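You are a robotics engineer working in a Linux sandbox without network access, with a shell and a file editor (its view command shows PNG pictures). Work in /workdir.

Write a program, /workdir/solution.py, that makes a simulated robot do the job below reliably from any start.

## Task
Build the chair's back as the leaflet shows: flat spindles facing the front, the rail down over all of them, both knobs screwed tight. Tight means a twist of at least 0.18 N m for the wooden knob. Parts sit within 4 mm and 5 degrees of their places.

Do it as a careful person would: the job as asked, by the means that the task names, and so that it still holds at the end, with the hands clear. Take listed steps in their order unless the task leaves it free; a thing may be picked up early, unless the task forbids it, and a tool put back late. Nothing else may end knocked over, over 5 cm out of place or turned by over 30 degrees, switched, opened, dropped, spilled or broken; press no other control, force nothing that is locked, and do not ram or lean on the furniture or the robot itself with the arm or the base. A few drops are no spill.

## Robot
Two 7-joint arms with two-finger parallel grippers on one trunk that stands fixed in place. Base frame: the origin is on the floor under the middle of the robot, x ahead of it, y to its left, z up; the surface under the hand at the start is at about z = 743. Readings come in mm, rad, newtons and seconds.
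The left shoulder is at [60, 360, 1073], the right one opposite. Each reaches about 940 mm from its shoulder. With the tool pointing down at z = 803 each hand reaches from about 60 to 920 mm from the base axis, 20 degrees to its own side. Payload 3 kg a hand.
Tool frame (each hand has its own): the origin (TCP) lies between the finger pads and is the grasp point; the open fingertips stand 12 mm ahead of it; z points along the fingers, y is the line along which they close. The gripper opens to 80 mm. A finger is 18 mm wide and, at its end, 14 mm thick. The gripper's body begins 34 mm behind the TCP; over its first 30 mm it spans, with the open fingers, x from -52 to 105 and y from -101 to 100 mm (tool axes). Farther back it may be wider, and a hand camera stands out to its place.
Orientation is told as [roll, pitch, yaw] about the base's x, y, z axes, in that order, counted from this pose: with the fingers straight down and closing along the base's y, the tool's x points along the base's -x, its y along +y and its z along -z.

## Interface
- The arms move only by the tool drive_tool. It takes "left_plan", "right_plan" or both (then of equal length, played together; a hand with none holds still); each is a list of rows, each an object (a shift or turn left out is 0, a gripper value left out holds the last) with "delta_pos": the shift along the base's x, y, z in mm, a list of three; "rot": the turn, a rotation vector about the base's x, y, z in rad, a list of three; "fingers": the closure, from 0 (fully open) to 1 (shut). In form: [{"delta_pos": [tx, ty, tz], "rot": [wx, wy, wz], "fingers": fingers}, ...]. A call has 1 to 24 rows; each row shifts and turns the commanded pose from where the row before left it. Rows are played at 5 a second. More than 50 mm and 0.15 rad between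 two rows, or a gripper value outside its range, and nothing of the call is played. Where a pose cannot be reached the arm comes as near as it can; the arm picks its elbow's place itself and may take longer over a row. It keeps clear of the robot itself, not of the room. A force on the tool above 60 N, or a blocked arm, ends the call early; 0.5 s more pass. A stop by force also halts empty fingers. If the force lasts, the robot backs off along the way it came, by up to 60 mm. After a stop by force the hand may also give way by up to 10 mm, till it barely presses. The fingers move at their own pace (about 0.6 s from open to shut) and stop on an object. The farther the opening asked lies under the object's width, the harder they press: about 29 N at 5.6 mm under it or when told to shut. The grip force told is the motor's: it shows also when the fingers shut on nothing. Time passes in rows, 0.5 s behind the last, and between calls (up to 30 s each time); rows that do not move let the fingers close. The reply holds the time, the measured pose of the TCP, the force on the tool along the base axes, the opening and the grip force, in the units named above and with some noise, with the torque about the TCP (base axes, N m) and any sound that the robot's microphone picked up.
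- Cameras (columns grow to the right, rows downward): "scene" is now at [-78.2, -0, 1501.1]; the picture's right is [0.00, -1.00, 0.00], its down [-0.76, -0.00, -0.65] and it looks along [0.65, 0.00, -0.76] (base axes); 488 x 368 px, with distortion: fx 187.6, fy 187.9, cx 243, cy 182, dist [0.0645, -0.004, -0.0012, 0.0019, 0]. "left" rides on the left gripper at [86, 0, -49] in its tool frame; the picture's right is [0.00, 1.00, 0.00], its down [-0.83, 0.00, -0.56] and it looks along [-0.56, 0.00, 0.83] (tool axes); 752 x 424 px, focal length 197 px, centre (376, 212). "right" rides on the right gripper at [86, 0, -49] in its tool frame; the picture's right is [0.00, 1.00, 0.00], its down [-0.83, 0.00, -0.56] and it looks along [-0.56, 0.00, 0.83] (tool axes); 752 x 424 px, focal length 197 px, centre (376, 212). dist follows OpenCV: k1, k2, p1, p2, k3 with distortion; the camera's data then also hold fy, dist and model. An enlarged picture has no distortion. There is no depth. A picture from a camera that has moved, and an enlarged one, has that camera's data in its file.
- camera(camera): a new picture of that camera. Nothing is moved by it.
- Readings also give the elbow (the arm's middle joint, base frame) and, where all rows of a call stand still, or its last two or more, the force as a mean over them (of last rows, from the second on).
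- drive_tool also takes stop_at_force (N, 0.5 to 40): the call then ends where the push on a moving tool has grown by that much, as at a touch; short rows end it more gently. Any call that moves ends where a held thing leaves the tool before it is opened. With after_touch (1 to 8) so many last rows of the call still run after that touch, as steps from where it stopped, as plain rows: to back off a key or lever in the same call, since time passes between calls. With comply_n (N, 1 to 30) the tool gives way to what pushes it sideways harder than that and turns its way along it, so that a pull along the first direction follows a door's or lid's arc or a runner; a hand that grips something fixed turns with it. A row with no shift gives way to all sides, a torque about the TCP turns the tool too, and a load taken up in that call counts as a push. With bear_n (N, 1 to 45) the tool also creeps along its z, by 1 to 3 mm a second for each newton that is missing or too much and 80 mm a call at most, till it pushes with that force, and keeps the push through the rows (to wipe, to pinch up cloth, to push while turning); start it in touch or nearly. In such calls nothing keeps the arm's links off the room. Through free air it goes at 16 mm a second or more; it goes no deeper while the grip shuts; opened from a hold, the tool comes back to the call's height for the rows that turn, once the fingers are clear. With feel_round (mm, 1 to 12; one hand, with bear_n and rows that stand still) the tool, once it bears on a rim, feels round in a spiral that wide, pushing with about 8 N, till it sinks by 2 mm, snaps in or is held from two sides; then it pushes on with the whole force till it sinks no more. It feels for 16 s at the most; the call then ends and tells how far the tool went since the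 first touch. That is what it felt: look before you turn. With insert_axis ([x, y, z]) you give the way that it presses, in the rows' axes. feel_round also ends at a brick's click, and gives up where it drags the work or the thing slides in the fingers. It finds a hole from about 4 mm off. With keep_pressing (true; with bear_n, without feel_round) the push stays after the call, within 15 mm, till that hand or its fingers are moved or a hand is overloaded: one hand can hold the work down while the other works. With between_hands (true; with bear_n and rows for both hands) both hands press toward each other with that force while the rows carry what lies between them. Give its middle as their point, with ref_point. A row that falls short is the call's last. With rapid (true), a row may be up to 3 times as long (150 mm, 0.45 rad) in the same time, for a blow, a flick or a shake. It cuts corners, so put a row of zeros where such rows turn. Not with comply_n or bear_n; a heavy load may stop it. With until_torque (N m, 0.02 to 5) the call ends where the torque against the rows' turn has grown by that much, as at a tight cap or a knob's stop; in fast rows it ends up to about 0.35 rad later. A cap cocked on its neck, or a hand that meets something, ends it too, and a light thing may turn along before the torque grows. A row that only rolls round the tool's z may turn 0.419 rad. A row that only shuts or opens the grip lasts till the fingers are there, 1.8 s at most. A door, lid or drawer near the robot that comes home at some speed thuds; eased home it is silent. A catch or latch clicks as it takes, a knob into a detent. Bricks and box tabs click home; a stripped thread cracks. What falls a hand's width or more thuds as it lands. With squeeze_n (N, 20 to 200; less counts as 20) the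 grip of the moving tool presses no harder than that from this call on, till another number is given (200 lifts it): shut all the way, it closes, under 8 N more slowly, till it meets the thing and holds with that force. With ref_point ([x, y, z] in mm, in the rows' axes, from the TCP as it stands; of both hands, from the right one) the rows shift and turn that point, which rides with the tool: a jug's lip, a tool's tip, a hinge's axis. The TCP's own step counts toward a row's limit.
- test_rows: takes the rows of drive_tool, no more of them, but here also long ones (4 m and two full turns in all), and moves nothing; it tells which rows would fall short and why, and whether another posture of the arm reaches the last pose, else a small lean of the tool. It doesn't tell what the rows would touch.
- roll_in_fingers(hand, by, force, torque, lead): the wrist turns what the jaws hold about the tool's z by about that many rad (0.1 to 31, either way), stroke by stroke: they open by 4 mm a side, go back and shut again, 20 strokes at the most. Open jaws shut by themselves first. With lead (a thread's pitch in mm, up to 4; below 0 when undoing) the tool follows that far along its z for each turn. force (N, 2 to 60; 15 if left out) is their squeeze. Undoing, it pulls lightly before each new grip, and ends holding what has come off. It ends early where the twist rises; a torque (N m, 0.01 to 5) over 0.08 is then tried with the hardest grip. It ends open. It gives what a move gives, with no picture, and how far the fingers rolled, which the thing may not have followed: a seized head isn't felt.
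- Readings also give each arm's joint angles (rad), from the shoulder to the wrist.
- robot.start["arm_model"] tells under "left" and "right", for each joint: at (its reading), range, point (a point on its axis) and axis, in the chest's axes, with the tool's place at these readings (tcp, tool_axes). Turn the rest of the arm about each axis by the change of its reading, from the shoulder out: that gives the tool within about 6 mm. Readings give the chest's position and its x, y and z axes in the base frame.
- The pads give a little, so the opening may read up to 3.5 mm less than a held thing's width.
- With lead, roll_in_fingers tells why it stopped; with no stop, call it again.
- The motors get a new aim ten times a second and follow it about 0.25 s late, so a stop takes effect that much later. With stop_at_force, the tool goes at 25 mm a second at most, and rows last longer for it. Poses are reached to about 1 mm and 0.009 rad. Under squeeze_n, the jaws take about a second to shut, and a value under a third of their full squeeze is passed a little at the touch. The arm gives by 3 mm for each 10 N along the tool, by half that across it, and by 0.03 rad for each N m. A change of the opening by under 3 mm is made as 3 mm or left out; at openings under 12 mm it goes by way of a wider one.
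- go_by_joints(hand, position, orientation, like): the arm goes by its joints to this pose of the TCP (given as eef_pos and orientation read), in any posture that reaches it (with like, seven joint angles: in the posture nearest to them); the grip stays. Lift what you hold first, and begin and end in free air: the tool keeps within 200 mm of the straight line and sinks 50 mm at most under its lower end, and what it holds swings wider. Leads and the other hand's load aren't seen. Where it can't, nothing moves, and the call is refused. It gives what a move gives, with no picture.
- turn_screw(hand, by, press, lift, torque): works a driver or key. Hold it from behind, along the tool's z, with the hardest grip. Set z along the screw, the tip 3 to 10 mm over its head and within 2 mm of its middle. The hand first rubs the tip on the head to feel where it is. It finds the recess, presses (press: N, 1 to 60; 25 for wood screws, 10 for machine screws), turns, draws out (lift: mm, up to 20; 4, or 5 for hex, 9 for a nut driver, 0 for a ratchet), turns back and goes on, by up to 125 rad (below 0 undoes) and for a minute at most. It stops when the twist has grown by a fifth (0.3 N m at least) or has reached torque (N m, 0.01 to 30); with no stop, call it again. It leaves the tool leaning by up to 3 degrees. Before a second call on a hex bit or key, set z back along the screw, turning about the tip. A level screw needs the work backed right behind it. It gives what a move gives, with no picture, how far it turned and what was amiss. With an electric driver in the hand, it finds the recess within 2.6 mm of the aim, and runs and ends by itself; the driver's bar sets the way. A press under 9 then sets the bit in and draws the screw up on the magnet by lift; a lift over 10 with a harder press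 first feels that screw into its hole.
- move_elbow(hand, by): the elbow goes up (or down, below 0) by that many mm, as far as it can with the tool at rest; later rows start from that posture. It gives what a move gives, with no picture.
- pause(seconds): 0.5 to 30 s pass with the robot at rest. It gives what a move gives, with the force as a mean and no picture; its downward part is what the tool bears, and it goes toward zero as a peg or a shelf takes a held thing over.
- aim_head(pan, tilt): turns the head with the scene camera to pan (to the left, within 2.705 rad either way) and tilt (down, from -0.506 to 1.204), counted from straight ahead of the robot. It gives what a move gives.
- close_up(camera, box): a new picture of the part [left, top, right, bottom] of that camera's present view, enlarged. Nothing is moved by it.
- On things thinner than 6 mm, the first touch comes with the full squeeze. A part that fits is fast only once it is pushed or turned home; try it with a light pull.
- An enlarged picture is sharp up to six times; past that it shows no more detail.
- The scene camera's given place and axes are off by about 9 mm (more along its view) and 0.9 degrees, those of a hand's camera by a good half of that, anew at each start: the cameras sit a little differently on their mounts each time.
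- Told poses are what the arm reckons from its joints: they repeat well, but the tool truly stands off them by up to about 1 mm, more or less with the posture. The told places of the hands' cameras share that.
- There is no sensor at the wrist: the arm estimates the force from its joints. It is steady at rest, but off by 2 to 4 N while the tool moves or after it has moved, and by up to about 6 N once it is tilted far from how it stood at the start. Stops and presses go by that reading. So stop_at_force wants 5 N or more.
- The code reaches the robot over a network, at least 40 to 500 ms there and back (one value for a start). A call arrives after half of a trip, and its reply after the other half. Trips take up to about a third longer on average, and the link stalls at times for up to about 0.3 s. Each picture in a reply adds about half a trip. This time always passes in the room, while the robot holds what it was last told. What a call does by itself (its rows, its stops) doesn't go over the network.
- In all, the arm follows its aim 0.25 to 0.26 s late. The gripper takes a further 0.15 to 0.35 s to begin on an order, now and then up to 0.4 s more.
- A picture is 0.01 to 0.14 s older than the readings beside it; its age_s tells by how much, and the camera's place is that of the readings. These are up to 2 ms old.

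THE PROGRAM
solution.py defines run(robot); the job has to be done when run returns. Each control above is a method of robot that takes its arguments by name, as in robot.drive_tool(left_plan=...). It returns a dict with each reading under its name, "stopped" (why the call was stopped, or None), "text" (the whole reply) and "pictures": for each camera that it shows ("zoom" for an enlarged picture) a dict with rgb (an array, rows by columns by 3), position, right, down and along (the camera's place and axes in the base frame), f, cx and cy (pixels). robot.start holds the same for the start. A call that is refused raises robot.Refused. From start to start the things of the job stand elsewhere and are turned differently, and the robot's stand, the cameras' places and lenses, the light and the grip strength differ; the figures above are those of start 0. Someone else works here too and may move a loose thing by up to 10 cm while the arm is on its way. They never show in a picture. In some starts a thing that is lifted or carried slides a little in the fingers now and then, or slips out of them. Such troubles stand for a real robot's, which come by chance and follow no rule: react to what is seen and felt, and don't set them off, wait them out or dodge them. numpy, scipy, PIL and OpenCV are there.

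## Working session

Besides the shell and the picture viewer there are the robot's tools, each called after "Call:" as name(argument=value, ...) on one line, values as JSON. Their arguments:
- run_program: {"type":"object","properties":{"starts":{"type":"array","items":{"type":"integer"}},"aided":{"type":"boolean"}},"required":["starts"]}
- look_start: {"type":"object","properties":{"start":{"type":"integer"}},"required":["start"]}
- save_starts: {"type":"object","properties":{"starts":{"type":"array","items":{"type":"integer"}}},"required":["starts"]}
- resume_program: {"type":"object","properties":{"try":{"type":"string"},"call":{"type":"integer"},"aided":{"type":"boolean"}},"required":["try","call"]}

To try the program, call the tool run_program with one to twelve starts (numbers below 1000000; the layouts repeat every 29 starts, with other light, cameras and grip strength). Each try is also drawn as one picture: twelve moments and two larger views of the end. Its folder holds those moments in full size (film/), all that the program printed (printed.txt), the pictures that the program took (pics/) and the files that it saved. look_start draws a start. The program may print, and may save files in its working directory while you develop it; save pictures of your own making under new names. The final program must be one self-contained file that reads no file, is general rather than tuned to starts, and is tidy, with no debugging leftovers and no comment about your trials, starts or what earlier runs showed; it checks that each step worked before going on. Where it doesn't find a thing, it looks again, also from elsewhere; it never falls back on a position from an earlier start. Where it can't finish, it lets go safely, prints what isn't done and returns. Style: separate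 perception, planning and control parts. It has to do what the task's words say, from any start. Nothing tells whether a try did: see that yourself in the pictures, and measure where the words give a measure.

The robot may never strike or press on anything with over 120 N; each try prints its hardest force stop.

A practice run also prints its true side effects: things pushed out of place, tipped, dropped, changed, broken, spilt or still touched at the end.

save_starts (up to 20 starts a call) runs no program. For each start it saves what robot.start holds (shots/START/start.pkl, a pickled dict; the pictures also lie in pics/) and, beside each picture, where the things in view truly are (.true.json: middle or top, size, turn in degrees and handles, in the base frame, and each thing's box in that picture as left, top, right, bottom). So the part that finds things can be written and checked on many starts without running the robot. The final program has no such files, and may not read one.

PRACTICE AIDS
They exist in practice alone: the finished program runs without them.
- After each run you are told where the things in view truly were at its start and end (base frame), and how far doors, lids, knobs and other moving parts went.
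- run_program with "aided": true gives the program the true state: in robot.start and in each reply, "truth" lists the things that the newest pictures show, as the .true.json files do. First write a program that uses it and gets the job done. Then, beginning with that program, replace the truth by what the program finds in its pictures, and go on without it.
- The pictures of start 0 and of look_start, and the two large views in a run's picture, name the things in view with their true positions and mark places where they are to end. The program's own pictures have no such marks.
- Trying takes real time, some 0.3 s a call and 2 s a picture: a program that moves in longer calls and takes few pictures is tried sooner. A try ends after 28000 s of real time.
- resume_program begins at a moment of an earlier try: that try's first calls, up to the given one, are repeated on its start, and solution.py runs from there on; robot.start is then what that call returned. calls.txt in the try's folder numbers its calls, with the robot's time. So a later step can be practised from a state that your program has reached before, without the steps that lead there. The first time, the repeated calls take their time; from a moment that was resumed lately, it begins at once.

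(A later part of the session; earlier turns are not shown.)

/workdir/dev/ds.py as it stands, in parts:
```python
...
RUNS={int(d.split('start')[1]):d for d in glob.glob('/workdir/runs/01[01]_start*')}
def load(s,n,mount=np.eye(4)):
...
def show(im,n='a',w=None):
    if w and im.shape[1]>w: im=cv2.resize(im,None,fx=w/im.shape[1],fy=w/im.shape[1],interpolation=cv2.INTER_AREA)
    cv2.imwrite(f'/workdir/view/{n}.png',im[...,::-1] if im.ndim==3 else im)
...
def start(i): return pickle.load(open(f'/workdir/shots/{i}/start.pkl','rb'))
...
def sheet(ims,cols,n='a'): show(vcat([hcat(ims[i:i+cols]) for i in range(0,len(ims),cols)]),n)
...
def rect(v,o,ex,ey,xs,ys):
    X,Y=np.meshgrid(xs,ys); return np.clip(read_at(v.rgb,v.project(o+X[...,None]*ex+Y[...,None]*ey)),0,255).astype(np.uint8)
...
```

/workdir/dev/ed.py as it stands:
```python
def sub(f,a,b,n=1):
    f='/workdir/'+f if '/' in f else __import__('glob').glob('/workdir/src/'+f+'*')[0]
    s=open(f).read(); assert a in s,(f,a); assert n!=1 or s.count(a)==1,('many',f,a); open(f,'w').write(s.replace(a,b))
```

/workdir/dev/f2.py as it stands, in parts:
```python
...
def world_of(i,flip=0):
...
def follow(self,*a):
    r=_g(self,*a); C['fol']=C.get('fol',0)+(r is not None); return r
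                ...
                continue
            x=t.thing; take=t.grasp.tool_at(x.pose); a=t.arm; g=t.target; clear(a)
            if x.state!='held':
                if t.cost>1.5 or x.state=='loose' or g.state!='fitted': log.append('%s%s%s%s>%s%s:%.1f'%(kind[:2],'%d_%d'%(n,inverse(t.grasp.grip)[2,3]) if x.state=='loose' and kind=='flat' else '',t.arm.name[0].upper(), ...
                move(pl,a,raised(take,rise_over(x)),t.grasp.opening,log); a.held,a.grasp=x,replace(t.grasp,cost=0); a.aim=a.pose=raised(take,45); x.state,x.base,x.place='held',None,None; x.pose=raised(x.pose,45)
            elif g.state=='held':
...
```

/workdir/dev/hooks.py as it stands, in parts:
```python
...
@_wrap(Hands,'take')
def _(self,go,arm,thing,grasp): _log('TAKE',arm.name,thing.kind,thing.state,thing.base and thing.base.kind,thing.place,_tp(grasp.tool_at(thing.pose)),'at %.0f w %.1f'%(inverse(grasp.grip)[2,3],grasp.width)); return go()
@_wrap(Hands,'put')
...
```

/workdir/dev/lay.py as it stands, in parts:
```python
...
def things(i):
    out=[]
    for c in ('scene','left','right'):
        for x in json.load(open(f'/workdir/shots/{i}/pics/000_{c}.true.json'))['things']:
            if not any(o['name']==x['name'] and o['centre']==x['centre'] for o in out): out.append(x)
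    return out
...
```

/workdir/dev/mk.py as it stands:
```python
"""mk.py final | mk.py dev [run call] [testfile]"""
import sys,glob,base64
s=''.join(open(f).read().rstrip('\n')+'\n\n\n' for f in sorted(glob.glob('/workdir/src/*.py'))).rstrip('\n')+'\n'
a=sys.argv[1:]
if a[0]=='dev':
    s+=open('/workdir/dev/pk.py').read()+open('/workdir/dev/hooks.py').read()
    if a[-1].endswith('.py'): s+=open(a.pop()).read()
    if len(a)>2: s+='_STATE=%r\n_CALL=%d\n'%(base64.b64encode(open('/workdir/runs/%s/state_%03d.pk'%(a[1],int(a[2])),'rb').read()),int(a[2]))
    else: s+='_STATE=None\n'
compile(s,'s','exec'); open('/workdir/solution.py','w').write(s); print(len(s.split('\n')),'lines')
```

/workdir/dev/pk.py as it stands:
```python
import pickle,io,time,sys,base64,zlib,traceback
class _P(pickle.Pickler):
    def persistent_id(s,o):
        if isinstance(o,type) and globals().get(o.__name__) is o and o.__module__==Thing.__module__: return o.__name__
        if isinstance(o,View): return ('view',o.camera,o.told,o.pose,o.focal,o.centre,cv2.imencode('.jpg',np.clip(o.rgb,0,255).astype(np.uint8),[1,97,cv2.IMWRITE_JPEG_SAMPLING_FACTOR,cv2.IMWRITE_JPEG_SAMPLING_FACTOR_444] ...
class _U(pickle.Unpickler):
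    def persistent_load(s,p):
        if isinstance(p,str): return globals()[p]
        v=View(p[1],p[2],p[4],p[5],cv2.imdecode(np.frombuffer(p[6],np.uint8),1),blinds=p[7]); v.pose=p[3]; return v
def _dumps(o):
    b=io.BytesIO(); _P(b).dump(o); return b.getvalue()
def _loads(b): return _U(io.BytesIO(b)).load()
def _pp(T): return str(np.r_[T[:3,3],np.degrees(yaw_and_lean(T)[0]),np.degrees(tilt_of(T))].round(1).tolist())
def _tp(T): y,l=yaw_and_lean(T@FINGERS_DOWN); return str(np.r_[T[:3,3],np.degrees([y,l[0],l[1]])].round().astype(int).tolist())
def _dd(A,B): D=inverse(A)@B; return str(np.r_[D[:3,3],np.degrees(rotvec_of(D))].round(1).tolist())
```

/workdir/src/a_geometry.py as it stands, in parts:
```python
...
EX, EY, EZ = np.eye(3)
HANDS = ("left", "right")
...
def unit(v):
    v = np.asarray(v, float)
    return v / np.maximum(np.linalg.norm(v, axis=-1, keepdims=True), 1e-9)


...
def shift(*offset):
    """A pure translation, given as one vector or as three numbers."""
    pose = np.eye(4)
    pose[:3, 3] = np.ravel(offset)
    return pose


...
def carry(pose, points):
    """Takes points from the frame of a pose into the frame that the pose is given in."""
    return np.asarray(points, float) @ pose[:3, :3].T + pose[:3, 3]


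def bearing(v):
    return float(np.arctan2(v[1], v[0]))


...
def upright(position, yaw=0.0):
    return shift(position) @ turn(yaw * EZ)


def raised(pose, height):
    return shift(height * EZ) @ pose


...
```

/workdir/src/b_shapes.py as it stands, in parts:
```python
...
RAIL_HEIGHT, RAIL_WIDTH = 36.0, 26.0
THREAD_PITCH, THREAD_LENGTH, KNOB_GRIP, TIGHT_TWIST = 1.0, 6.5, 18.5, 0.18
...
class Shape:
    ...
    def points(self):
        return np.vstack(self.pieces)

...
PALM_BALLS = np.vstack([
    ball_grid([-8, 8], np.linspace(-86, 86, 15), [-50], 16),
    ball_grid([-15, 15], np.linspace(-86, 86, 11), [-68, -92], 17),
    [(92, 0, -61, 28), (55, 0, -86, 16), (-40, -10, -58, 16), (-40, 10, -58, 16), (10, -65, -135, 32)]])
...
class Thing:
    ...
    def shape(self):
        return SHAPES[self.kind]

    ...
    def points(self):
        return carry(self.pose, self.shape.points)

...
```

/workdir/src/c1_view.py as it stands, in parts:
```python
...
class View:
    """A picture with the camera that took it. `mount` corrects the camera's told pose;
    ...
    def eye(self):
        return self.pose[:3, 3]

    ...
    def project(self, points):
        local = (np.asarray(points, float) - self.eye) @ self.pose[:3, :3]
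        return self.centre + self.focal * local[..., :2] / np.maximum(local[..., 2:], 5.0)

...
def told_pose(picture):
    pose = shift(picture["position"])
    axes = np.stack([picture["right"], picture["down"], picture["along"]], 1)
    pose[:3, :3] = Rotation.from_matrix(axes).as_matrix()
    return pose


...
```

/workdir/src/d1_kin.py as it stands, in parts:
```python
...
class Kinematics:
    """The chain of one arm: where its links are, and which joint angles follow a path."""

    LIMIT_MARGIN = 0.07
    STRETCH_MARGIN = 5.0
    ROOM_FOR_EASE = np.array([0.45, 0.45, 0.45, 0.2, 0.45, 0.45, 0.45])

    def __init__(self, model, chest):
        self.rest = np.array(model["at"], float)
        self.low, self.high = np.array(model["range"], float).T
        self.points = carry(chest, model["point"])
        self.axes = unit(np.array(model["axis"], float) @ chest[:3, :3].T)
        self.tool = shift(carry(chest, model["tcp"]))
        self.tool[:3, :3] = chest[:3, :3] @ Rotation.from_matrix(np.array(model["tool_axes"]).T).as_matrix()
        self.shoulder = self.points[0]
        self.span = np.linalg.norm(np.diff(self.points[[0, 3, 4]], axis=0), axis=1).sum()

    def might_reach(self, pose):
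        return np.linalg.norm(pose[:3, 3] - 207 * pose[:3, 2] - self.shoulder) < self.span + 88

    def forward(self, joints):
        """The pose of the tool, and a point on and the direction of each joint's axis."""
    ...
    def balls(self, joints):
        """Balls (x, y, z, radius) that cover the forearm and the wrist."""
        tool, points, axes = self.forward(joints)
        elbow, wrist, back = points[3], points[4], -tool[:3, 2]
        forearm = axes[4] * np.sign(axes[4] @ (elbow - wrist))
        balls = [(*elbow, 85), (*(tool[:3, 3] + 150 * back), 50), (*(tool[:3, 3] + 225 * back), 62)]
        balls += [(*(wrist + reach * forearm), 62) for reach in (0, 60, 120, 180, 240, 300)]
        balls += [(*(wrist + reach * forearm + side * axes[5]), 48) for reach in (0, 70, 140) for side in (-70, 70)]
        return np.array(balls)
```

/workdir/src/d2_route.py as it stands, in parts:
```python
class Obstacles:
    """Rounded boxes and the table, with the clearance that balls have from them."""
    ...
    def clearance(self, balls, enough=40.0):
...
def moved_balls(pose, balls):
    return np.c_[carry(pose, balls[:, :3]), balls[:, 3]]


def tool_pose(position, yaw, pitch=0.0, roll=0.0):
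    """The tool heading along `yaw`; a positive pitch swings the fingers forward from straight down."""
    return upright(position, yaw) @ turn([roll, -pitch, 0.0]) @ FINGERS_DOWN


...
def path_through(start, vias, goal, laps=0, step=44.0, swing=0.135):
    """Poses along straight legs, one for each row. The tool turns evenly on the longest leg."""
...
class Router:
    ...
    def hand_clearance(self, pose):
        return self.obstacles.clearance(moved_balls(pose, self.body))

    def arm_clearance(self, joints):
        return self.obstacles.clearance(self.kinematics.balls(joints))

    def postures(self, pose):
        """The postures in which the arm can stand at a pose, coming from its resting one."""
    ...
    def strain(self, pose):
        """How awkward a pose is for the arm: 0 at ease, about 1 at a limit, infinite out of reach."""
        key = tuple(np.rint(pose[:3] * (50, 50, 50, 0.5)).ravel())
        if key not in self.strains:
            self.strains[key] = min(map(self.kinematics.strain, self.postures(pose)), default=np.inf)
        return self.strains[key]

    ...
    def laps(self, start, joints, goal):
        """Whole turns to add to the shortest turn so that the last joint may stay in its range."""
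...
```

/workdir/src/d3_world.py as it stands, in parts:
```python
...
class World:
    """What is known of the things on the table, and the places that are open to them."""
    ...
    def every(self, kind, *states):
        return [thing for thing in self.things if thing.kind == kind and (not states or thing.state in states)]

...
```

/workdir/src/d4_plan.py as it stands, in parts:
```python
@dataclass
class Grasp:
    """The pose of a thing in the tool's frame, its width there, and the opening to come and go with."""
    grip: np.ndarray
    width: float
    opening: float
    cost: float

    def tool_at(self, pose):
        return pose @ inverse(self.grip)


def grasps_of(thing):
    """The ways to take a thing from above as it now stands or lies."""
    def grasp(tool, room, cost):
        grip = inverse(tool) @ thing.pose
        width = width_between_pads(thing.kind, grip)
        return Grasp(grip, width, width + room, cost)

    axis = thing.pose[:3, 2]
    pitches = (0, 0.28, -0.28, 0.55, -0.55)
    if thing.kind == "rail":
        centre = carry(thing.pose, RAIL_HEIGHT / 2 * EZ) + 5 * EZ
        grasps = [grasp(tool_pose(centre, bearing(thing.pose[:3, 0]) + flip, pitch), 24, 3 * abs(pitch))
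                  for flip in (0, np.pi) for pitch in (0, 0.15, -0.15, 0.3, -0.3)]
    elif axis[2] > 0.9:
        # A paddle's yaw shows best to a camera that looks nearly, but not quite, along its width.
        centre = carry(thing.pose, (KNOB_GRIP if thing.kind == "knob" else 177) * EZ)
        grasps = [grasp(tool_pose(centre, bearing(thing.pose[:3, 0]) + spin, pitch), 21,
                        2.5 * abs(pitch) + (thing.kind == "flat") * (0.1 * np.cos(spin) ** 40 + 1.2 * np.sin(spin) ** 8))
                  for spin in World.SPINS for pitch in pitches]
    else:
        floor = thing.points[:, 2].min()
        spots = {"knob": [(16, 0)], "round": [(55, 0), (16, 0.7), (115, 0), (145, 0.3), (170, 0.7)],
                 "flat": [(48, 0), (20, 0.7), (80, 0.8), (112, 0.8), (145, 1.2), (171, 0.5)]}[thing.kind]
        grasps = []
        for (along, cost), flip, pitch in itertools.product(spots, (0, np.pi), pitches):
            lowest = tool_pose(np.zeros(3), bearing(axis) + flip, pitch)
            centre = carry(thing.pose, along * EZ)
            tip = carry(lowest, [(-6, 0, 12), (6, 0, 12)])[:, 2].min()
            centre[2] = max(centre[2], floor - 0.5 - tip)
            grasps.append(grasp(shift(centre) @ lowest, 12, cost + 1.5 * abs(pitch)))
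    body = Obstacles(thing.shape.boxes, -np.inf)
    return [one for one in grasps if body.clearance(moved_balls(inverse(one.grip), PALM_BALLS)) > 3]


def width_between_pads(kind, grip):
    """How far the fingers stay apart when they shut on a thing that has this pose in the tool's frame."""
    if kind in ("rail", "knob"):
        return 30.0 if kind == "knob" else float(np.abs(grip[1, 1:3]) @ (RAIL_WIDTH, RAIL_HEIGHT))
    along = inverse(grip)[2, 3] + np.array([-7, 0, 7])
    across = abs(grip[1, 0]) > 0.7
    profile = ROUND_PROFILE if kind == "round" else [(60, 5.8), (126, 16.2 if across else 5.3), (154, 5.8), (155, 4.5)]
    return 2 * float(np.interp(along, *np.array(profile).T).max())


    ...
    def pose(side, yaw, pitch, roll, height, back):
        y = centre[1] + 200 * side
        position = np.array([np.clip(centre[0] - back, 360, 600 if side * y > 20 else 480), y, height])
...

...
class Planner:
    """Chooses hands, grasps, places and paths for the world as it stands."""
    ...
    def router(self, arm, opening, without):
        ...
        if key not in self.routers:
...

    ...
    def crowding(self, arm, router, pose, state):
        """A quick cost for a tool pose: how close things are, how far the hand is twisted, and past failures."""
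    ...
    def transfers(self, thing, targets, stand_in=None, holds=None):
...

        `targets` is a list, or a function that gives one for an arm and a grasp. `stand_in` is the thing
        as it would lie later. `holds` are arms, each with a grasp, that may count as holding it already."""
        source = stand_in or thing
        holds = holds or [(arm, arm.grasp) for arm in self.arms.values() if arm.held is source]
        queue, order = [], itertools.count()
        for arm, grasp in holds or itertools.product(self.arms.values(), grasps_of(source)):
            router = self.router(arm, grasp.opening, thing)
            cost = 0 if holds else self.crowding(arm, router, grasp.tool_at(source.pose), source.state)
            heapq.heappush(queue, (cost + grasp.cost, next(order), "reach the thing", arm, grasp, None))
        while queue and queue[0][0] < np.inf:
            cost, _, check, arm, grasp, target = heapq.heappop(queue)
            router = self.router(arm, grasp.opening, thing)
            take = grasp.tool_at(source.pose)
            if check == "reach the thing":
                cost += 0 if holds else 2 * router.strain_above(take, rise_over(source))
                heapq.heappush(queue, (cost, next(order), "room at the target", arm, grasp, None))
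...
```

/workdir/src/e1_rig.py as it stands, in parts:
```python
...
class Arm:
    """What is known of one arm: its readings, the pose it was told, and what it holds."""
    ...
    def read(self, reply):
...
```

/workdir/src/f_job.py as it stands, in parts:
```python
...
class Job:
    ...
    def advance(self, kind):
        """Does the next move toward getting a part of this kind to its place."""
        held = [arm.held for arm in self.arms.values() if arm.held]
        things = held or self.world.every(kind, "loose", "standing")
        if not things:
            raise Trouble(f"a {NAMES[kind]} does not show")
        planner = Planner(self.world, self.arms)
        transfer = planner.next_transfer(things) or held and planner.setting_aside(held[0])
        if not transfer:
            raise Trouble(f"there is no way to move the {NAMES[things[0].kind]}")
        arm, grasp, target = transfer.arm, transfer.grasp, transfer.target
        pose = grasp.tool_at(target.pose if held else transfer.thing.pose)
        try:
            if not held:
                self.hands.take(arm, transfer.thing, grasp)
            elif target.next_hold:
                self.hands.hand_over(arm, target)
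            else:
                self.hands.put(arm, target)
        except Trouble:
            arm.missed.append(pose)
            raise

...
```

View /workdir/view/a.png

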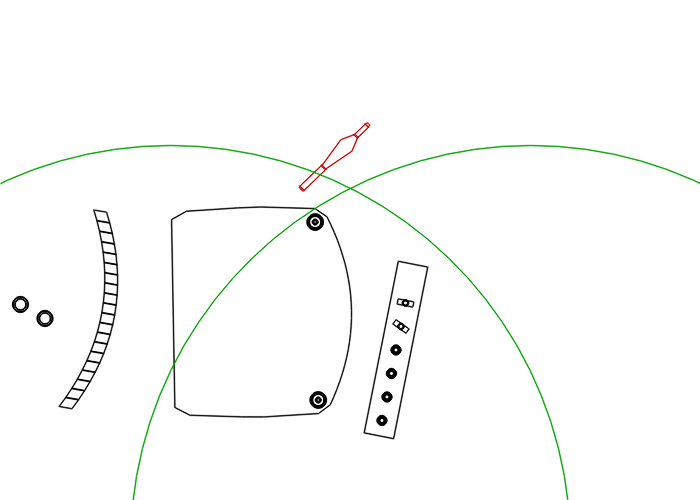

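```bash
cd /workdir && cat > /tmp/a.py <<'E'
__name__='x'
exec(open('/workdir/dev/f2.py').read())
w=world_of(9,0); arms={h:Arm(h,start(9)) for h in HANDS}; pl=Planner(w,arms); x=w.every('flat','loose')[0]
print([ (t['centre'],t['yaw']) for t in things(9) if t['tilt']>20],w.table)
a=arms['left']; r=pl.router(a,24,x); ax=x.pose[:3,2]
for dy in (0,0.25):
 for flip,sg in ((np.pi,-1),(0,1)):
  print('flip',flip,dy)
  for p in (0,.15,.3,.42,.55,.7,.85):
    row=[]
    for al in (8,20,35,50,65,80,95,112):
        T=tool_pose(carry(x.pose,al*EZ)+7*EZ,bearing(ax)+flip+dy,sg*p)
        row.append('%4.0f/%3.1f'%(min(r.hand_clearance(raised(T,h)) for h in (12,32,57)),r.strain(T)))
    print('%.2f'%p,*row)
E
python3 /tmp/a.py
```

```text
[([838.0, 31.0, 739.0], 44.0)] 734.0
flip 3.141592653589793 0
0.00  -16/inf   -4/inf   11/inf   13/inf   13/inf   13/inf   13/inf   13/inf
0.15  -26/inf  -16/0.5   -2/inf   12/inf   12/inf   12/inf   12/inf   12/inf
0.30  -31/0.4  -28/0.4  -15/inf   -1/inf   12/inf   12/inf   12/inf   12/inf
0.42  -26/0.2  -29/0.3  -25/0.3  -10/0.4    5/inf   11/inf   11/inf   11/inf
0.55  -28/0.0  -29/0.1  -31/0.1  -20/0.2   -5/0.3   10/inf   11/inf   11/inf
0.70  -31/0.2  -30/0.2  -28/0.3  -28/0.3  -15/0.4    0/0.6   11/inf   11/inf
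0.85  -28/2.4  -29/inf  -31/inf  -29/inf  -23/inf   -8/inf    7/inf   11/inf
flip 0 0
0.00  -22/inf  -10/inf    5/inf   13/inf   13/inf   13/inf   13/inf   13/inf
0.15  -41/inf  -30/inf  -15/inf    0/inf   11/inf   12/inf   12/inf   12/inf
0.30  -31/0.0  -40/0.0  -34/inf  -19/inf   -5/inf   -1/inf    6/inf   12/inf
0.42  -26/0.0  -29/0.0  -40/0.0  -34/0.0  -19/inf  -11/inf   -2/inf    9/inf
0.55  -33/0.0  -33/0.0  -33/0.0  -40/0.0  -34/0.0  -19/inf   -4/inf    1/inf
0.70  -40/0.0  -40/0.0  -40/0.0  -35/0.0  -39/0.0  -34/0.1  -19/inf  -16/inf
0.85  -44/inf  -44/inf  -43/inf  -33/inf  -32/inf  -44/inf  -37/inf  -32/inf
flip 3.141592653589793 0.25
0.00   -0/inf   11/inf   13/inf   13/inf   13/inf   13/inf   13/inf   13/inf
0.15  -12/inf   -1/inf   12/inf   12/inf   12/inf   12/inf   12/inf   12/inf
0.30  -24/inf  -15/inf   -1/inf   12/inf   12/inf   12/inf   12/inf   12/inf
0.42  -27/inf  -24/inf  -11/inf    4/inf   11/inf   11/inf   11/inf   11/inf
0.55  -29/0.0  -31/inf  -20/inf   -5/inf   10/inf   11/inf   11/inf   11/inf
0.70  -29/1.4  -28/0.0  -29/inf  -15/inf    0/inf   11/inf   11/inf   11/inf
0.85  -25/2.0  -31/2.1  -28/inf  -22/inf   -8/inf    6/inf   11/inf   11/inf
flip 0 0.25
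0.00   -5/inf    7/inf    8/inf    1/inf   -1/inf    2/inf    9/inf   13/inf
0.15  -25/inf  -13/inf    2/inf    3/inf   -3/inf   -2/inf    3/inf   12/inf
0.30  -36/inf  -29/inf  -15/inf   -6/inf   -6/inf   -6/inf   -4/inf    3/inf
0.42  -27/inf  -33/inf  -26/inf  -19/inf  -19/inf  -19/inf  -16/inf   -7/inf
0.55  -33/0.0  -33/inf  -33/inf  -33/inf  -33/inf  -32/inf  -22/inf  -11/inf
0.70  -40/0.1  -40/0.1  -40/inf  -40/inf  -40/inf  -32/inf  -22/inf  -16/inf
0.85  -44/inf  -44/inf  -44/inf  -44/inf  -39/inf  -32/inf  -32/inf  -32/inf
```

```bash
cd /workdir && cat > /tmp/a.py <<'E'
__name__='x'
exec(open('/workdir/dev/f2.py').read())
w=world_of(9,0); arms={h:Arm(h,start(9)) for h in HANDS}; pl=Planner(w,arms); x=w.every('flat','loose')[0]
print([ (t['centre'],t['yaw']) for t in things(38) if t['tilt']>20])
a=arms['left']; r=pl.router(a,24,x); ax=x.pose[:3,2]
for dy,roll in ((-0.25,0),(-.5,0),(0,0.12),(0,-0.12)):
 for flip,sg in ((np.pi,-1),):
  print('flip',dy,roll)
  for p in (0,.28,.55):
    row=[]
    for al in (20,35,50,65,80,95,112):
        T=tool_pose(carry(x.pose,al*EZ)+7*EZ,bearing(ax)+flip+dy,sg*p,roll)
        row.append('%4.0f/%3.1f'%(min(r.hand_clearance(raised(T,h)) for h in (12,32,57)),r.strain(T)))
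    print('%.2f'%p,*row)
v=[load(9,n[:-4]) for n in sorted(os.listdir(RUNS[9])) if n.endswith('pkl') and 'scene' in n][:1]
show(rect(v[0],np.array([0,0,740.]),-EY,EX,np.arange(-200,150,0.8),np.arange(980,680,-0.8)))
E
python3 /tmp/a.py
```

```text
[([838.0, 31.0, 739.0], 44.0)]
flip -0.25 0
0.00  -20/inf   -6/inf    7/inf   13/inf   13/inf   13/inf   13/inf
0.28  -27/inf  -26/inf  -17/inf   -3/inf   12/inf   12/inf   12/inf
0.55  -26/0.8  -24/inf  -28/inf  -24/inf   -9/inf    6/inf   11/inf
flip -0.5 0
0.00  -26/inf  -28/inf  -14/inf    1/inf   13/inf   13/inf   13/inf
0.28  -28/inf  -31/inf  -24/inf  -16/inf   -3/inf   11/inf   12/inf
0.55  -20/inf  -31/inf  -23/inf  -18/inf  -11/inf   -1/inf   11/inf
flip 0 0.12
0.00   -3/inf   10/inf   10/inf   10/inf   10/inf   10/inf   10/inf
0.28  -21/0.6  -10/0.7    3/inf    9/inf    9/inf    9/inf    9/inf
0.55  -25/0.4  -25/0.5  -19/0.5   -6/0.6    8/inf    8/inf    8/inf
flip 0 -0.12
0.00   -4/inf   10/inf   10/inf   10/inf   10/inf   10/inf   10/inf
0.28  -25/inf  -12/inf    2/inf    9/inf    9/inf    9/inf    9/inf
0.55  -26/inf  -28/inf  -17/inf   -3/inf    8/inf    8/inf    8/inf
```

View /workdir/view/a.png

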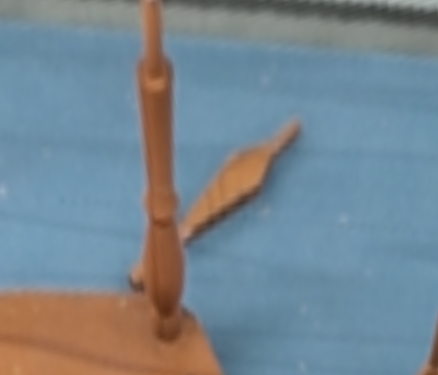

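```bash
cd /workdir && cat > /tmp/a.py <<'E'
__name__='x'
exec(open('/workdir/dev/f2.py').read())
w=world_of(9,0); arms={h:Arm(h,start(9)) for h in HANDS}; pl=Planner(w,arms); x=w.every('flat','loose')[0]
a=arms['left']; r=pl.router(a,24,x); ax=x.pose[:3,2]; K=a.kinematics; K.STRETCH_MARGIN=0
print(K.low,K.high,K.span,K.shoulder)
for dy,roll in ((0,0),(0,0.12),(0,.25),(0.3,0.12),(0.6,0.12)):
 for flip,sg in ((np.pi,-1),):
  print('flip',dy,roll)
  for p in (0,.28,.42,.55):
    row=[]
    for al in (12,35,50,65,80):
        T=tool_pose(carry(x.pose,al*EZ)+7*EZ,bearing(ax)+flip+dy,sg*p,roll)
        J=[j[-1] for j in (K.follow(path_through(K.tool,[],T,l,100,.3),K.rest) for l in r.laps(K.tool,K.rest,T)) if j]
        s='   --  '
        if J: P=K.forward(J[0])[1]; s='%3.0f,%3.0f'%(K.span-np.linalg.norm(P[4]-P[0]),r.arm_clearance(J[0]))
        row.append('%4.0f/%s'%(min(r.hand_clearance(raised(T,h)) for h in (12,32,57)),s))
    print('%.2f'%p,*row)
E
python3 /tmp/a.py
```

```text
[-2.86 -1.73 -2.86  0.1  -2.86 -0.58 -3.65] [2.86 1.73 2.86 3.04 2.86 3.12 2.08] 719.3431713354847 [  60.  360. 1073.]
flip 0 0
0.00  -12/ 27,-17   11/  7,-26   13/   --     13/   --     13/   --  
0.28  -29/ 66,  3  -14/ 47, -1    1/ 34, -6   12/ 21,-17   12/  9,-24
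0.42  -29/ 78,  8  -25/ 60,  4  -10/ 48,  1    5/ 36, -1   11/ 23,-15
0.55  -26/ 83, 16  -31/ 66,  6  -20/ 55,  4   -5/ 44,  4   10/ 32, -0
flip 0 0.12
0.00  -11/ 17,-36   10/   --     10/   --     10/   --     10/   --  
0.28  -27/ 58, 21  -10/ 39, -0    3/ 26,-16    9/ 13,-32    9/  1,-44
0.42  -26/ 72, 25  -21/ 53, 21  -10/ 41,  6    4/ 29,-10    9/ 16,-25
0.55  -30/ 79, 31  -25/ 62, 23  -19/ 50, 21   -6/ 39, 11    8/ 27, -6
flip 0 0.25
0.00  -11/   --      7/   --      7/   --      7/   --      7/   --  
0.28  -31/ 46, 20  -11/ 27, -2    3/ 15,-16    6/   --      6/   --  
0.42  -26/ 62, 40  -22/ 43, 21  -10/ 31,  6    4/ 19, -7    6/   --  
0.55  -27/ 71, 38  -27/ 53, 38  -21/ 42, 24   -9/ 30,  8    6/   --  
flip 0.3 0.12
0.00    7/ 23,-29   10/  4,-45   10/   --     10/   --     10/   --  
0.28  -15/ 67,  9    4/ 48,  6    9/ 35, -6    9/ 22,-18    9/ 10,-27
0.42  -25/ 80,  8   -8/ 62,  3    5/ 50, -0    9/ 38, -3    9/ 25,-11
0.55  -24/ 85, 11  -18/ 68,  0   -5/ 57, -3    8/ 46, -4    8/ 34, -9
flip 0.6 0.12
0.00    9/ 30,-21   10/ 10,-40   10/   --     10/   --     10/   --  
0.28   -4/ 72, -7    4/ 53,-14    9/ 40,-14    9/ 27,-12    9/ 14,-25
0.42  -17/ 83,-10   -1/ 65,-20    8/ 53,-28    9/ 41,-31    9/ 29,-28
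0.55  -25/ 84,-10   -8/ 69,-23    4/ 58,-26    8/ 47,-37    8/ 36,-45
```

```bash
cd /workdir && python3 - <<'E'
exec(open('/workdir/dev/ed.py').read())
sub('d1','''        balls = [(*elbow, 85), (*(tool[:3, 3] + 150 * back), 50), (*(tool[:3, 3] + 225 * back), 62)]
        balls += [(*(wrist + reach * forearm), 62) for reach in (0, 60, 120, 180, 240, 300)]
        balls += [(*(wrist + reach * forearm + side * axes[5]), 48) for reach in (0, 70, 140) for side in (-70, 70)]
''','''        balls = [(*elbow, 85)] + [(*(tool[:3, 3] + reach * back), 54) for reach in (155, 205, 250)]
        balls += [(*(wrist + reach * forearm + side * axes[5]), radius) for reach, side, radius in self.FOREARM]
''')
sub('d1','''0.45, 0.45, 0.45])

''','''0.45, 0.45, 0.45])
    FOREARM = [(0, 0, 58), (0, 45, 52), (0, 88, 52), (55, 88, 42), (105, 80, 42), (150, 55, 50), (200, 15, 62),
               (255, 0, 62), (310, 0, 62)]  # balls: how far from the wrist, how far to the side, and the radius

''')
E
cat > /tmp/a.py <<'E'
exec(open('/workdir/dev/ds.py').read())
ims=[]
for i in (0,9):
  st=start(i); arms={h:Arm(h,st) for h in HANDS}
  for cam in ('scene',):
    p=st['pictures'][cam]; K=np.array([[p['f'],0,p['cx']],[0,p.get('fy',p['f']),p['cy']],[0,0,1]]); im=cv2.undistort(p['rgb'],K,np.array(p['dist'],float))
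    v=View(cam,told_pose(p),p['f'],(p['cx'],p['cy']),im); im=cv2.resize(im,None,fx=3,fy=3,interpolation=cv2.INTER_CUBIC)
    for a in arms.values():
        m=np.zeros(im.shape[:2],np.uint8)
        for b in a.kinematics.balls(a.joints):
            S=unit(np.random.default_rng(0).normal(size=(400,3)))*b[3]+b[:3]; cv2.fillConvexPoly(m,cv2.convexHull(np.int32(v.project(S)*3)),1)
        cv2.drawContours(im,cv2.findContours(m,0,1)[0],-1,(255,0,0),1)
    ims.append(im[150:620])
sheet(ims,1)
E
python3 /tmp/a.py
```

```text
(no output)
```

View /workdir/view/a.png

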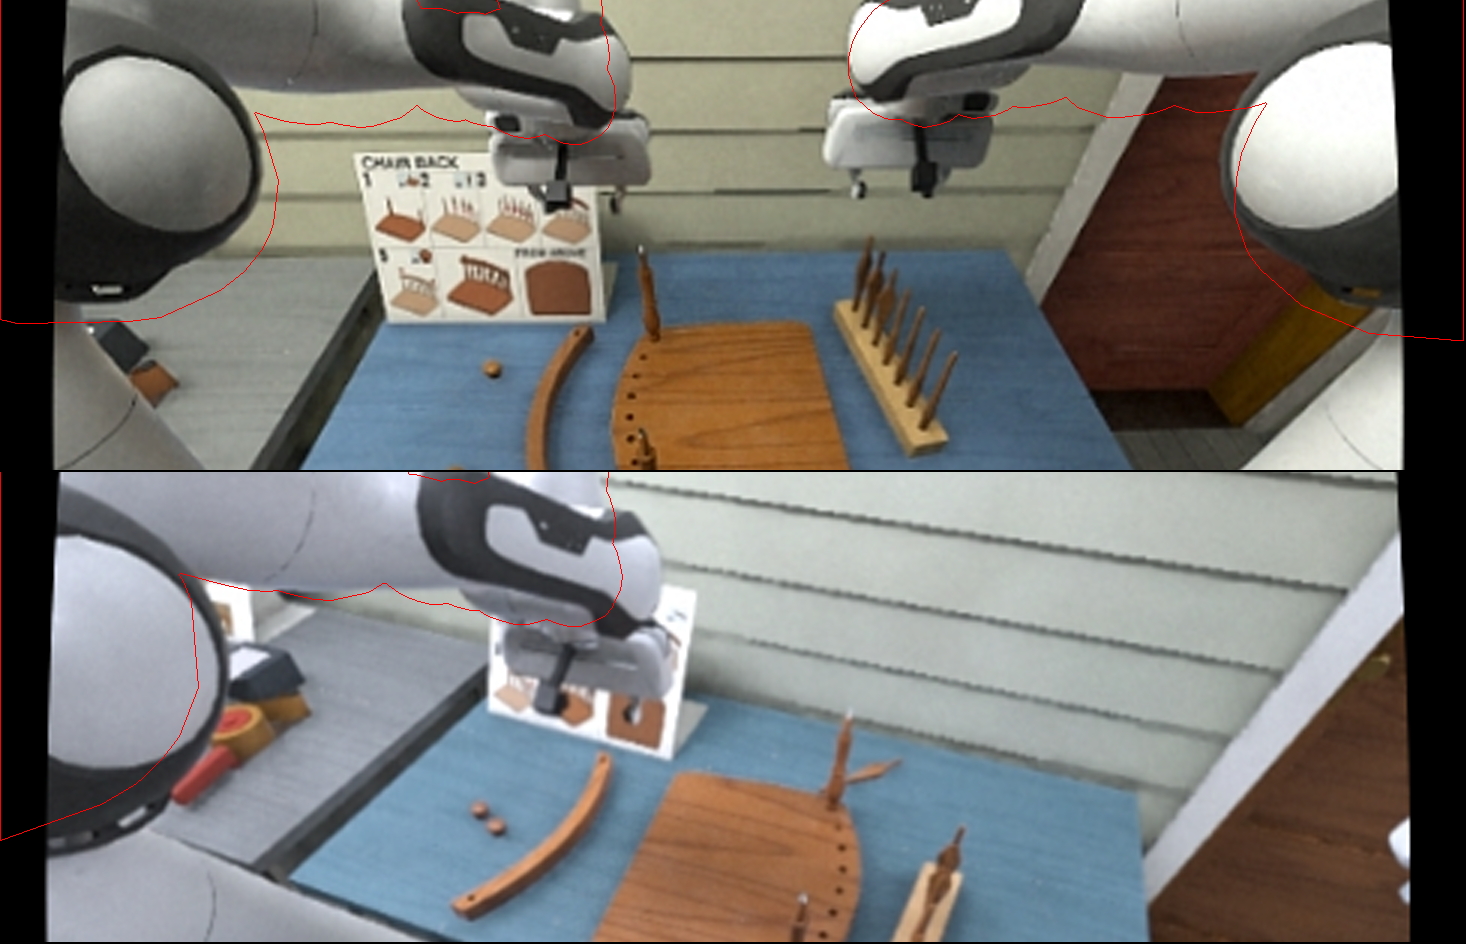

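```bash
cd /workdir && python3 - <<'E'
exec(open('/workdir/dev/ed.py').read())
sub('d1','''        forearm = axes[4] * np.sign(axes[4] @ (elbow - wrist))
''','''        forearm, inward = axes[4] * np.sign(axes[4] @ (elbow - wrist)), -axes[5] * np.sign(self.shoulder[1])
''')
sub('d1','side * axes[5]','side * inward')
sub('d4','''        spots = {"knob": [(16, 0)], "round": [(55, 0), (16, 0.7), (115, 0), (145, 0.3), (170, 0.7)],
                 "flat": [(48, 0), (20, 0.7), (80, 0.8), (112, 0.8), (145, 1.2), (171, 0.5)]}[thing.kind]
        grasps = []
        for (along, cost), flip, pitch in itertools.product(spots, (0, np.pi), pitches):''',
'''        spots = {"knob": [(16, 0)], "round": [(58, 0), (16, 0.7), (115, 0), (145, 0.3), (170, 0.7)],
                 "flat": [(48, 0), (20, 0.7), (63, 0.3), (78, 0.8), (112, 0.8), (145, 1.2), (171, 0.5)]}[thing.kind]
        grasps = []
        for (along, cost), flip, pitch in itertools.product(spots, (0, np.pi), 0.14 * np.arange(-6, 7)):''')
E
cat > /tmp/a.py <<'E'
__name__='x'
exec(open('/workdir/dev/f2.py').read())
w=world_of(9,0); arms={h:Arm(h,start(9)) for h in HANDS}; pl=Planner(w,arms); x=w.every('flat','loose')[0]
for a in arms.values():
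  print(a.kinematics.axes[5])
  for g in grasps_of(x):
    r=pl.router(a,g.opening,x); T=g.tool_at(x.pose); c=pl.crowding(a,r,T,'loose')
    if c<np.inf and r.strain(T)<9: print(a.name,round(inverse(g.grip)[2,3]),_tp(T),round(c,1),round(r.strain(T),2),r.arm_clearance(r.postures(T)[0]))
E
python3 /tmp/a.py;  python3 dev/f2.py 0 9
```

```text
[-0.  1.  0.]
left 78 [827, 43, 747, 134, 0, 32] 1.0 0.51 1.2087952001450262
[ 0.42  0.91 -0.  ]
9 9s FLAT!! raL>0:0.6 knL>0:0.6 knL>1:0.7 scR1.9 scR1.9
```

```bash
cd /workdir && cat > /tmp/a.py <<'E'
__name__='x'
exec(open('/workdir/dev/f2.py').read())
w=world_of(9,0); arms={h:Arm(h,start(9)) for h in HANDS}; pl=Planner(w,arms); x=w.every('flat','loose')[0]
ax=x.pose[:3,2]; a=arms[sys.argv[1]]; r=pl.router(a,26,x); r.obstacles.table-=0; res=[]
for al,flip,dy,p,roll in itertools.product((15,32,48,63,78,95,112,145),(0,np.pi),(0,0.3,-0.3,0.6,-.6,.9),0.14*np.arange(-6,7),(0,.2,-.2)):
    T=tool_pose(carry(x.pose,al*EZ)+(7+10*abs(roll))*EZ,bearing(ax)+flip+dy,p,roll)
    if not a.kinematics.might_reach(T): continue
    h=min(r.hand_clearance(raised(T,h)) for h in (15,32,57))
    if h<3: continue
    J=r.postures(T)
    if J: res.append((round(min(2*h,r.arm_clearance(J[0]))),al,round(flip),dy,round(p,2),roll,round(h),round(r.arm_clearance(J[0])),round(a.kinematics.strain(J[0]),1)))
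res.sort(reverse=True); print(a.name,len(res)); 
for q in res[:7]+[q for q in res if q[3]==0][:5]: print(*q)
E
python3 /tmp/a.py left > /tmp/1 & python3 /tmp/a.py right; wait; cat /tmp/1
```

```text
right 0
left 13
22 15 3 -0.6 -0.84 0.2 11 40 0.2
10 48 3 0.3 -0.42 0.2 5 10 0.1
9 15 3 -0.6 -0.7 0.2 4 26 0.2
9 15 3 -0.6 -0.84 0 5 31 0.0
6 78 3 0.3 -0.56 0.2 12 6 0.5
6 15 3 0.6 -0.14 0.2 7 6 0.0
3 63 3 0.3 -0.56 0.2 6 3 0.2
1 95 3 0 -0.7 0 14 1 0.9
1 78 3 0 -0.56 0 7 1 0.5
```

```bash
cd /workdir && python3 - <<'E'
exec(open('/workdir/dev/ed.py').read())
s=open('src/d4_plan.py').read()
a=s.index('def width_between_pads')
s='''@dataclass
class Grasp:
    """The pose of a thing in the tool's frame, its width there, and the opening to come and go with.
    `swing` is how the thing turns, in its own frame, if the fingers shut on it at a slant."""
    grip: np.ndarray
    width: float
    opening: float
    cost: float
    swing: np.ndarray

    @classmethod
    def of(cls, thing, tool, room, cost, swing=np.eye(4)):
        grip = inverse(tool) @ thing.pose
        width = width_between_pads(thing.kind, grip)
        return cls(grip, width, width + room, cost, swing)

    def tool_at(self, pose):
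        return pose @ inverse(self.grip)

    def tool_to_take(self, thing):
        return self.tool_at(thing.pose @ self.swing)


def rail_grasps(rail):
    centre = carry(rail.pose, RAIL_HEIGHT / 2 * EZ) + 5 * EZ
    return [Grasp.of(rail, tool_pose(centre, bearing(rail.pose[:3, 0]) + flip, pitch), 24, 3 * abs(pitch))
            for flip in (0, np.pi) for pitch in (0, 0.15, -0.15, 0.3, -0.3)]


def upright_grasps(thing):
    """Grasps on a knob, or on a spindle's tenon. A paddle's yaw shows best from a little off its edge."""
    centre = carry(thing.pose, (KNOB_GRIP if thing.kind == "knob" else 177) * EZ)
    return [Grasp.of(thing, tool_pose(centre, bearing(thing.pose[:3, 0]) + spin, pitch), 21,
                     2.5 * abs(pitch) + (thing.kind == "flat") * (0.1 * np.cos(spin) ** 40 + 1.2 * np.sin(spin) ** 8))
            for spin in World.SPINS for pitch in (0, 0.28, -0.28, 0.55, -0.55)]


def lying_grasps(thing):
    """Grasps across a knob or a spindle that lies, at several spots along it, with the fingertips at the floor."""
    spots = {"knob": [(16, 0)], "round": [(58, 0), (20, 0.7), (115, 0), (145, 0.3), (168, 0.7)],
             "flat": [(48, 0), (20, 0.7), (63, 0.3), (78, 0.8), (112, 0.8), (145, 1.2), (168, 0.5)]}[thing.kind]
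    floor, grasps = thing.points[:, 2].min(), []
    for (along, cost), flip, pitch in itertools.product(spots, (0, np.pi), 0.155 * np.arange(-6, 7)):
        attitude = tool_pose(np.zeros(3), bearing(thing.pose[:3, 2]) + flip, pitch)
        centre = carry(thing.pose, along * EZ)
        centre[2] = max(centre[2], floor - 0.5 - carry(attitude, [(-7, 0, 12), (7, 0, 12)])[:, 2].min())
        grasps.append(Grasp.of(thing, shift(centre) @ attitude, 12, cost + 1.5 * abs(pitch)))
        for slant in (0.7, -0.7) * (along in (20, 168)):
            swing = inverse(thing.pose) @ upright(centre, slant) @ shift(-centre) @ thing.pose
            grasps.append(Grasp.of(thing, shift(centre) @ attitude, 28, cost + 1.5 * abs(pitch) + 1.5, swing))
    return grasps


def grasps_of(thing):
    """The ways to take a thing from above as it now stands or lies."""
    ways = rail_grasps if thing.kind == "rail" else upright_grasps if thing.pose[2, 2] > 0.9 else lying_grasps
    body = Obstacles(thing.shape.boxes, -np.inf)
    return [grasp for grasp in ways(thing) if body.clearance(moved_balls(inverse(grasp.grip), PALM_BALLS)) > 3]


'''+s[a:]
open('src/d4_plan.py','w').write(s)
sub('d4','grasp.tool_at(source.pose)','grasp.tool_to_take(source)',2)
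sub('e2','grasp.tool_at(thing.pose)','grasp.tool_to_take(thing)',2)
sub('f_','pose = grasp.tool_at(target.pose if held else transfer.thing.pose)','pose = grasp.tool_at(target.pose) if held else grasp.tool_to_take(transfer.thing)')
sub('dev/f2.py','take=t.grasp.tool_at(x.pose)','take=t.grasp.tool_to_take(x)')
sub('dev/f2.py','x.pose=raised(x.pose,45)','x.pose=raised(x.pose@t.grasp.swing,45)')
sub('dev/hooks.py','_tp(grasp.tool_at(thing.pose))','_tp(grasp.tool_to_take(thing))')
sub('d2','''            self.strains[key] = min(map(self.kinematics.strain, self.postures(pose)), default=np.inf)''',
'''            self.strains[key] = min((self.kinematics.strain(joints) + max(0.0, 2 - self.arm_clearance(joints) / 12)
                                     for joints in self.postures(pose)), default=np.inf)''')
sub('d2','0 at ease, about 1 at a limit, infinite','0 at ease, 1 or more at a limit or near a thing, infinite')
E
V=1 python3 dev/f2.py 0 9 7 & python3 dev/f2.py 0 12 24; wait
```

```text
12 17s fl1_19Rp5>h:3.0 roL>6:1.6 raL>0:1.2 knL>1:0.4 knLp3>0:2.1 scR1.9 scR1.9
9 21s fl5_19Lp8>h:7.6 
 meet [ 507  116 1129   60  -28   50    0][ 0.25 -0.17  0.09  2.36  1.24  1.01  0.64][ 453  -74 1118   47   39  -42    0][ 0.24 -0.46  0.03  2.58  1.18  1.08 -1.19]
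 raL>0:0.6 knL>0:0.6 knL>1:0.7 scR1.9 scR1.9
7 23s fl5_47Rp5>h:3.7 
 meet [ 495  -61 1096  105   -9  -35    0][ 0.51 -0.1   0.04  2.33  0.84  0.75 -1.87][ 465   31 1164   36  -29   21    0][-0.02 -0.42  0.43  2.22  0.83  1.16  0.73]
 roRp3>2:2.0 roLp3>0:2.9 raL>0:1.1 knL>0:0.4 knLp5>1:2.9 scR1.9 scL1.2
24 68s fl5_48R>l:4.0 s6 roRp5>2:1.9 roLp6>s2:9.9 s2 roRp3>0:1.9 raR>0:1.4 knR>1:1.5 knRp5>0:4.7 scR1.9 scR1.9
```

```bash
cd /workdir && python3 dev/mk.py dev && python3 -m pyflakes --version 2>&1 | head -1
```

```text
2024 lines
python3.13: No module named pyflakes
```

Call:
run_program(starts=[0,1,5,9])

```text
start 0: the program ran to its end; ended at 343 s after 300 calls; force stops 0; side effects: none; picture: runs/015_start0/film.png
truly, at the start (base frame, mm): chair seat middle [500.0, -1.0, 860.0], turned 5.0 degrees; round spindle middle [462.0, -317.0, 847.0], turned -77.0 degrees; flat spindle middle [649.0, -274.0, 847.0], turned -101.0 degrees; round spindle middle [509.0, -306.0, 847.0], turned -77.0 degrees; flat spindle middle [696.0, -264.0, 847.0], turned -77.0 degrees; round spindle middle [555.0, -296.0, 847.0], turned -77.0 degrees; flat spindle middle [743.0, -253.0, 847.0], turned -53.0 degrees; round spindle middle [602.0, -285.0, 847.0], turned -77.0 degrees; top rail middle [503.0, 271.0, 761.0], turned 2.0 degrees; wooden knob middle [389.0, 404.0, 757.0], turned 12.0 degrees; wooden knob middle [613.0, 407.0, 757.0], turned -67.0 degrees; spindle block middle [602.0, -285.0, 760.0], turned 13.0 degrees; leaflet middle [844.0, 435.0, 876.0], turned -90.0 degrees
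truly, at the end (base frame, mm): chair seat middle [500.0, -1.0, 860.0], turned 5.0 degrees; round spindle middle [358.0, 114.0, 848.0], turned -70.0 degrees; flat spindle middle [400.0, 131.0, 848.0], turned 6.0 degrees; round spindle middle [615.0, 51.0, 786.0], turned -175.0 degrees; flat spindle middle [487.0, 148.0, 848.0], turned 6.0 degrees; round spindle middle [444.0, 142.0, 848.0], turned -70.0 degrees; flat spindle middle [576.0, 146.0, 848.0], turned 16.0 degrees; round spindle middle [531.0, 150.0, 848.0], turned -71.0 degrees; top rail middle [503.0, 271.0, 761.0], turned 2.0 degrees; wooden knob middle [389.0, 404.0, 757.0], turned 12.0 degrees; wooden knob middle [613.0, 407.0, 757.0], turned -67.0 degrees
Looking again: the round spindle has slipped out of the right hand.
Looking again: a round spindle does not show.
Looking again: a round spindle does not show.
Looking again: a round spindle does not show.
Looking again: a round spindle does not show.

start 1: the program ran to its end; ended at 582 s after 405 calls; force stops 0; side effects: none; picture: runs/015_start1/film.png
truly, at the start (base frame, mm): chair seat middle [617.0, -65.0, 859.0], turned -95.0 degrees; round spindle middle [547.0, -385.0, 847.0], turned -83.0 degrees; flat spindle middle [738.0, -363.0, 847.0], turned -107.0 degrees; round spindle middle [595.0, -379.0, 847.0], turned -83.0 degrees; flat spindle middle [785.0, -357.0, 847.0], turned -83.0 degrees; round spindle middle [642.0, -374.0, 847.0], turned -83.0 degrees; flat spindle middle [833.0, -351.0, 847.0], turned -59.0 degrees; round spindle middle [690.0, -368.0, 847.0], turned -83.0 degrees; top rail middle [643.0, 241.0, 761.0], turned -1.0 degrees; wooden knob middle [569.0, 361.0, 757.0], turned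 -80.0 degrees; wooden knob middle [702.0, 333.0, 757.0], turned -90.0 degrees; spindle block middle [690.0, -368.0, 760.0], turned 7.0 degrees
truly, at the end (base frame, mm): chair seat middle [671.0, 224.0, 859.0], turned 135.0 degrees; round spindle middle [675.0, 40.0, 847.0], turned 162.0 degrees; flat spindle middle [566.0, 117.0, 847.0], turned 136.0 degrees; round spindle middle [598.0, 88.0, 847.0], turned 163.0 degrees; flat spindle middle [510.0, 186.0, 847.0], turned 137.0 degrees; round spindle middle [536.0, 150.0, 847.0], turned 147.0 degrees; flat spindle middle [635.0, 62.0, 847.0], turned 136.0 degrees; round spindle middle [488.0, 226.0, 847.0], turned 147.0 degrees; top rail middle [584.0, 137.0, 946.0], turned 135.0 degrees; wooden knob middle [663.0, 502.0, 757.0], turned -156.0 degrees; wooden knob middle [721.0, 21.0, 978.0], turned 38.0 degrees; spindle block middle [690.0, -368.0, 760.0], turned 7.0 degrees; leaflet middle [1041.0, 284.0, 875.0], turned -89.0 degrees
Looking again: the knob has not come tight.
Looking again: the knob is not between the fingers.
Looking again: the knob is not between the fingers.
Looking again: the knob is not between the fingers.
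Looking again: the knob is not between the fingers.

start 5: the program ran to its end; ended at 710 s after 413 calls; force stops 0; side effects: none; picture: runs/015_start5/film.png
truly, at the start (base frame, mm): chair seat middle [620.0, -131.0, 861.0], turned -7.0 degrees; round spindle middle [364.0, -376.0, 849.0], turned -92.0 degrees; flat spindle middle [556.0, -382.0, 849.0], turned -116.0 degrees; round spindle middle [412.0, -378.0, 849.0], turned -92.0 degrees; flat spindle middle [604.0, -384.0, 849.0], turned -92.0 degrees; round spindle middle [460.0, -379.0, 849.0], turned -92.0 degrees; flat spindle middle [755.0, -482.0, 750.0], turned -174.0 degrees; round spindle middle [508.0, -381.0, 849.0], turned -92.0 degrees; top rail middle [609.0, 130.0, 762.0], turned -7.0 degrees; wooden knob middle [458.0, 273.0, 758.0], turned 139.0 degrees; wooden knob middle [727.0, 241.0, 758.0], turned -161.0 degrees; spindle block middle [508.0, -381.0, 762.0], turned -2.0 degrees
truly, at the end (base frame, mm): chair seat middle [623.0, -132.0, 861.0], turned -7.0 degrees; round spindle middle [770.0, -23.0, 849.0], turned 22.0 degrees; flat spindle middle [729.0, -5.0, 849.0], turned 171.0 degrees; round spindle middle [686.0, 9.0, 849.0], turned -98.0 degrees; flat spindle middle [554.0, 18.0, 849.0], turned -8.0 degrees; round spindle middle [598.0, 20.0, 849.0], turned -83.0 degrees; flat spindle middle [642.0, 17.0, 849.0], turned 172.0 degrees; round spindle middle [509.0, 11.0, 849.0], turned -83.0 degrees; top rail middle [639.0, -10.0, 947.0], turned -7.0 degrees; wooden knob middle [461.0, -1.0, 979.0], turned 93.0 degrees; wooden knob middle [814.0, -47.0, 979.0], turned -111.0 degrees

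start 9: the program ran to its end; ended at 425 s after 236 calls; force stops 0; side effects: none; picture: runs/015_start9/film.png
truly, at the start (base frame, mm): chair seat middle [527.0, 176.0, 850.0], turned -179.0 degrees; round spindle middle [310.0, -63.0, 838.0], turned -101.0 degrees; flat spindle middle [498.0, -101.0, 838.0], turned -125.0 degrees; round spindle middle [357.0, -73.0, 838.0], turned -101.0 degrees; flat spindle middle [545.0, -110.0, 838.0], turned -101.0 degrees; round spindle middle [404.0, -82.0, 838.0], turned -101.0 degrees; flat spindle middle [838.0, 31.0, 739.0], turned 44.0 degrees; round spindle middle [451.0, -91.0, 838.0], turned -101.0 degrees; top rail middle [528.0, 511.0, 751.0], turned 170.0 degrees; wooden knob middle [542.0, 660.0, 747.0], turned -93.0 degrees; wooden knob middle [514.0, 611.0, 747.0], turned -96.0 degrees
truly, at the end (base frame, mm): chair seat middle [518.0, 181.0, 850.0], turned -179.0 degrees; round spindle middle [310.0, -63.0, 838.0], turned -101.0 degrees; flat spindle middle [608.0, 43.0, 838.0], turned -179.0 degrees; round spindle middle [357.0, -73.0, 838.0], turned -101.0 degrees; flat spindle middle [520.0, 31.0, 838.0], turned 180.0 degrees; round spindle middle [404.0, -82.0, 838.0], turned -101.0 degrees; flat spindle middle [838.0, 31.0, 739.0], turned 44.0 degrees; round spindle middle [451.0, -91.0, 838.0], turned -101.0 degrees; top rail middle [528.0, 511.0, 751.0], turned 170.0 degrees; wooden knob middle [542.0, 660.0, 747.0], turned -93.0 degrees; wooden knob middle [514.0, 611.0, 747.0], turned -96.0 degrees; spindle block middle [451.0, -91.0, 751.0], turned -11.0 degrees
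Looking again: the left hand has missed the flat spindle.
Looking again: the left hand has missed the flat spindle.
Looking again: the left hand has missed the flat spindle.
Looking again: the left hand has missed the flat spindle.
```

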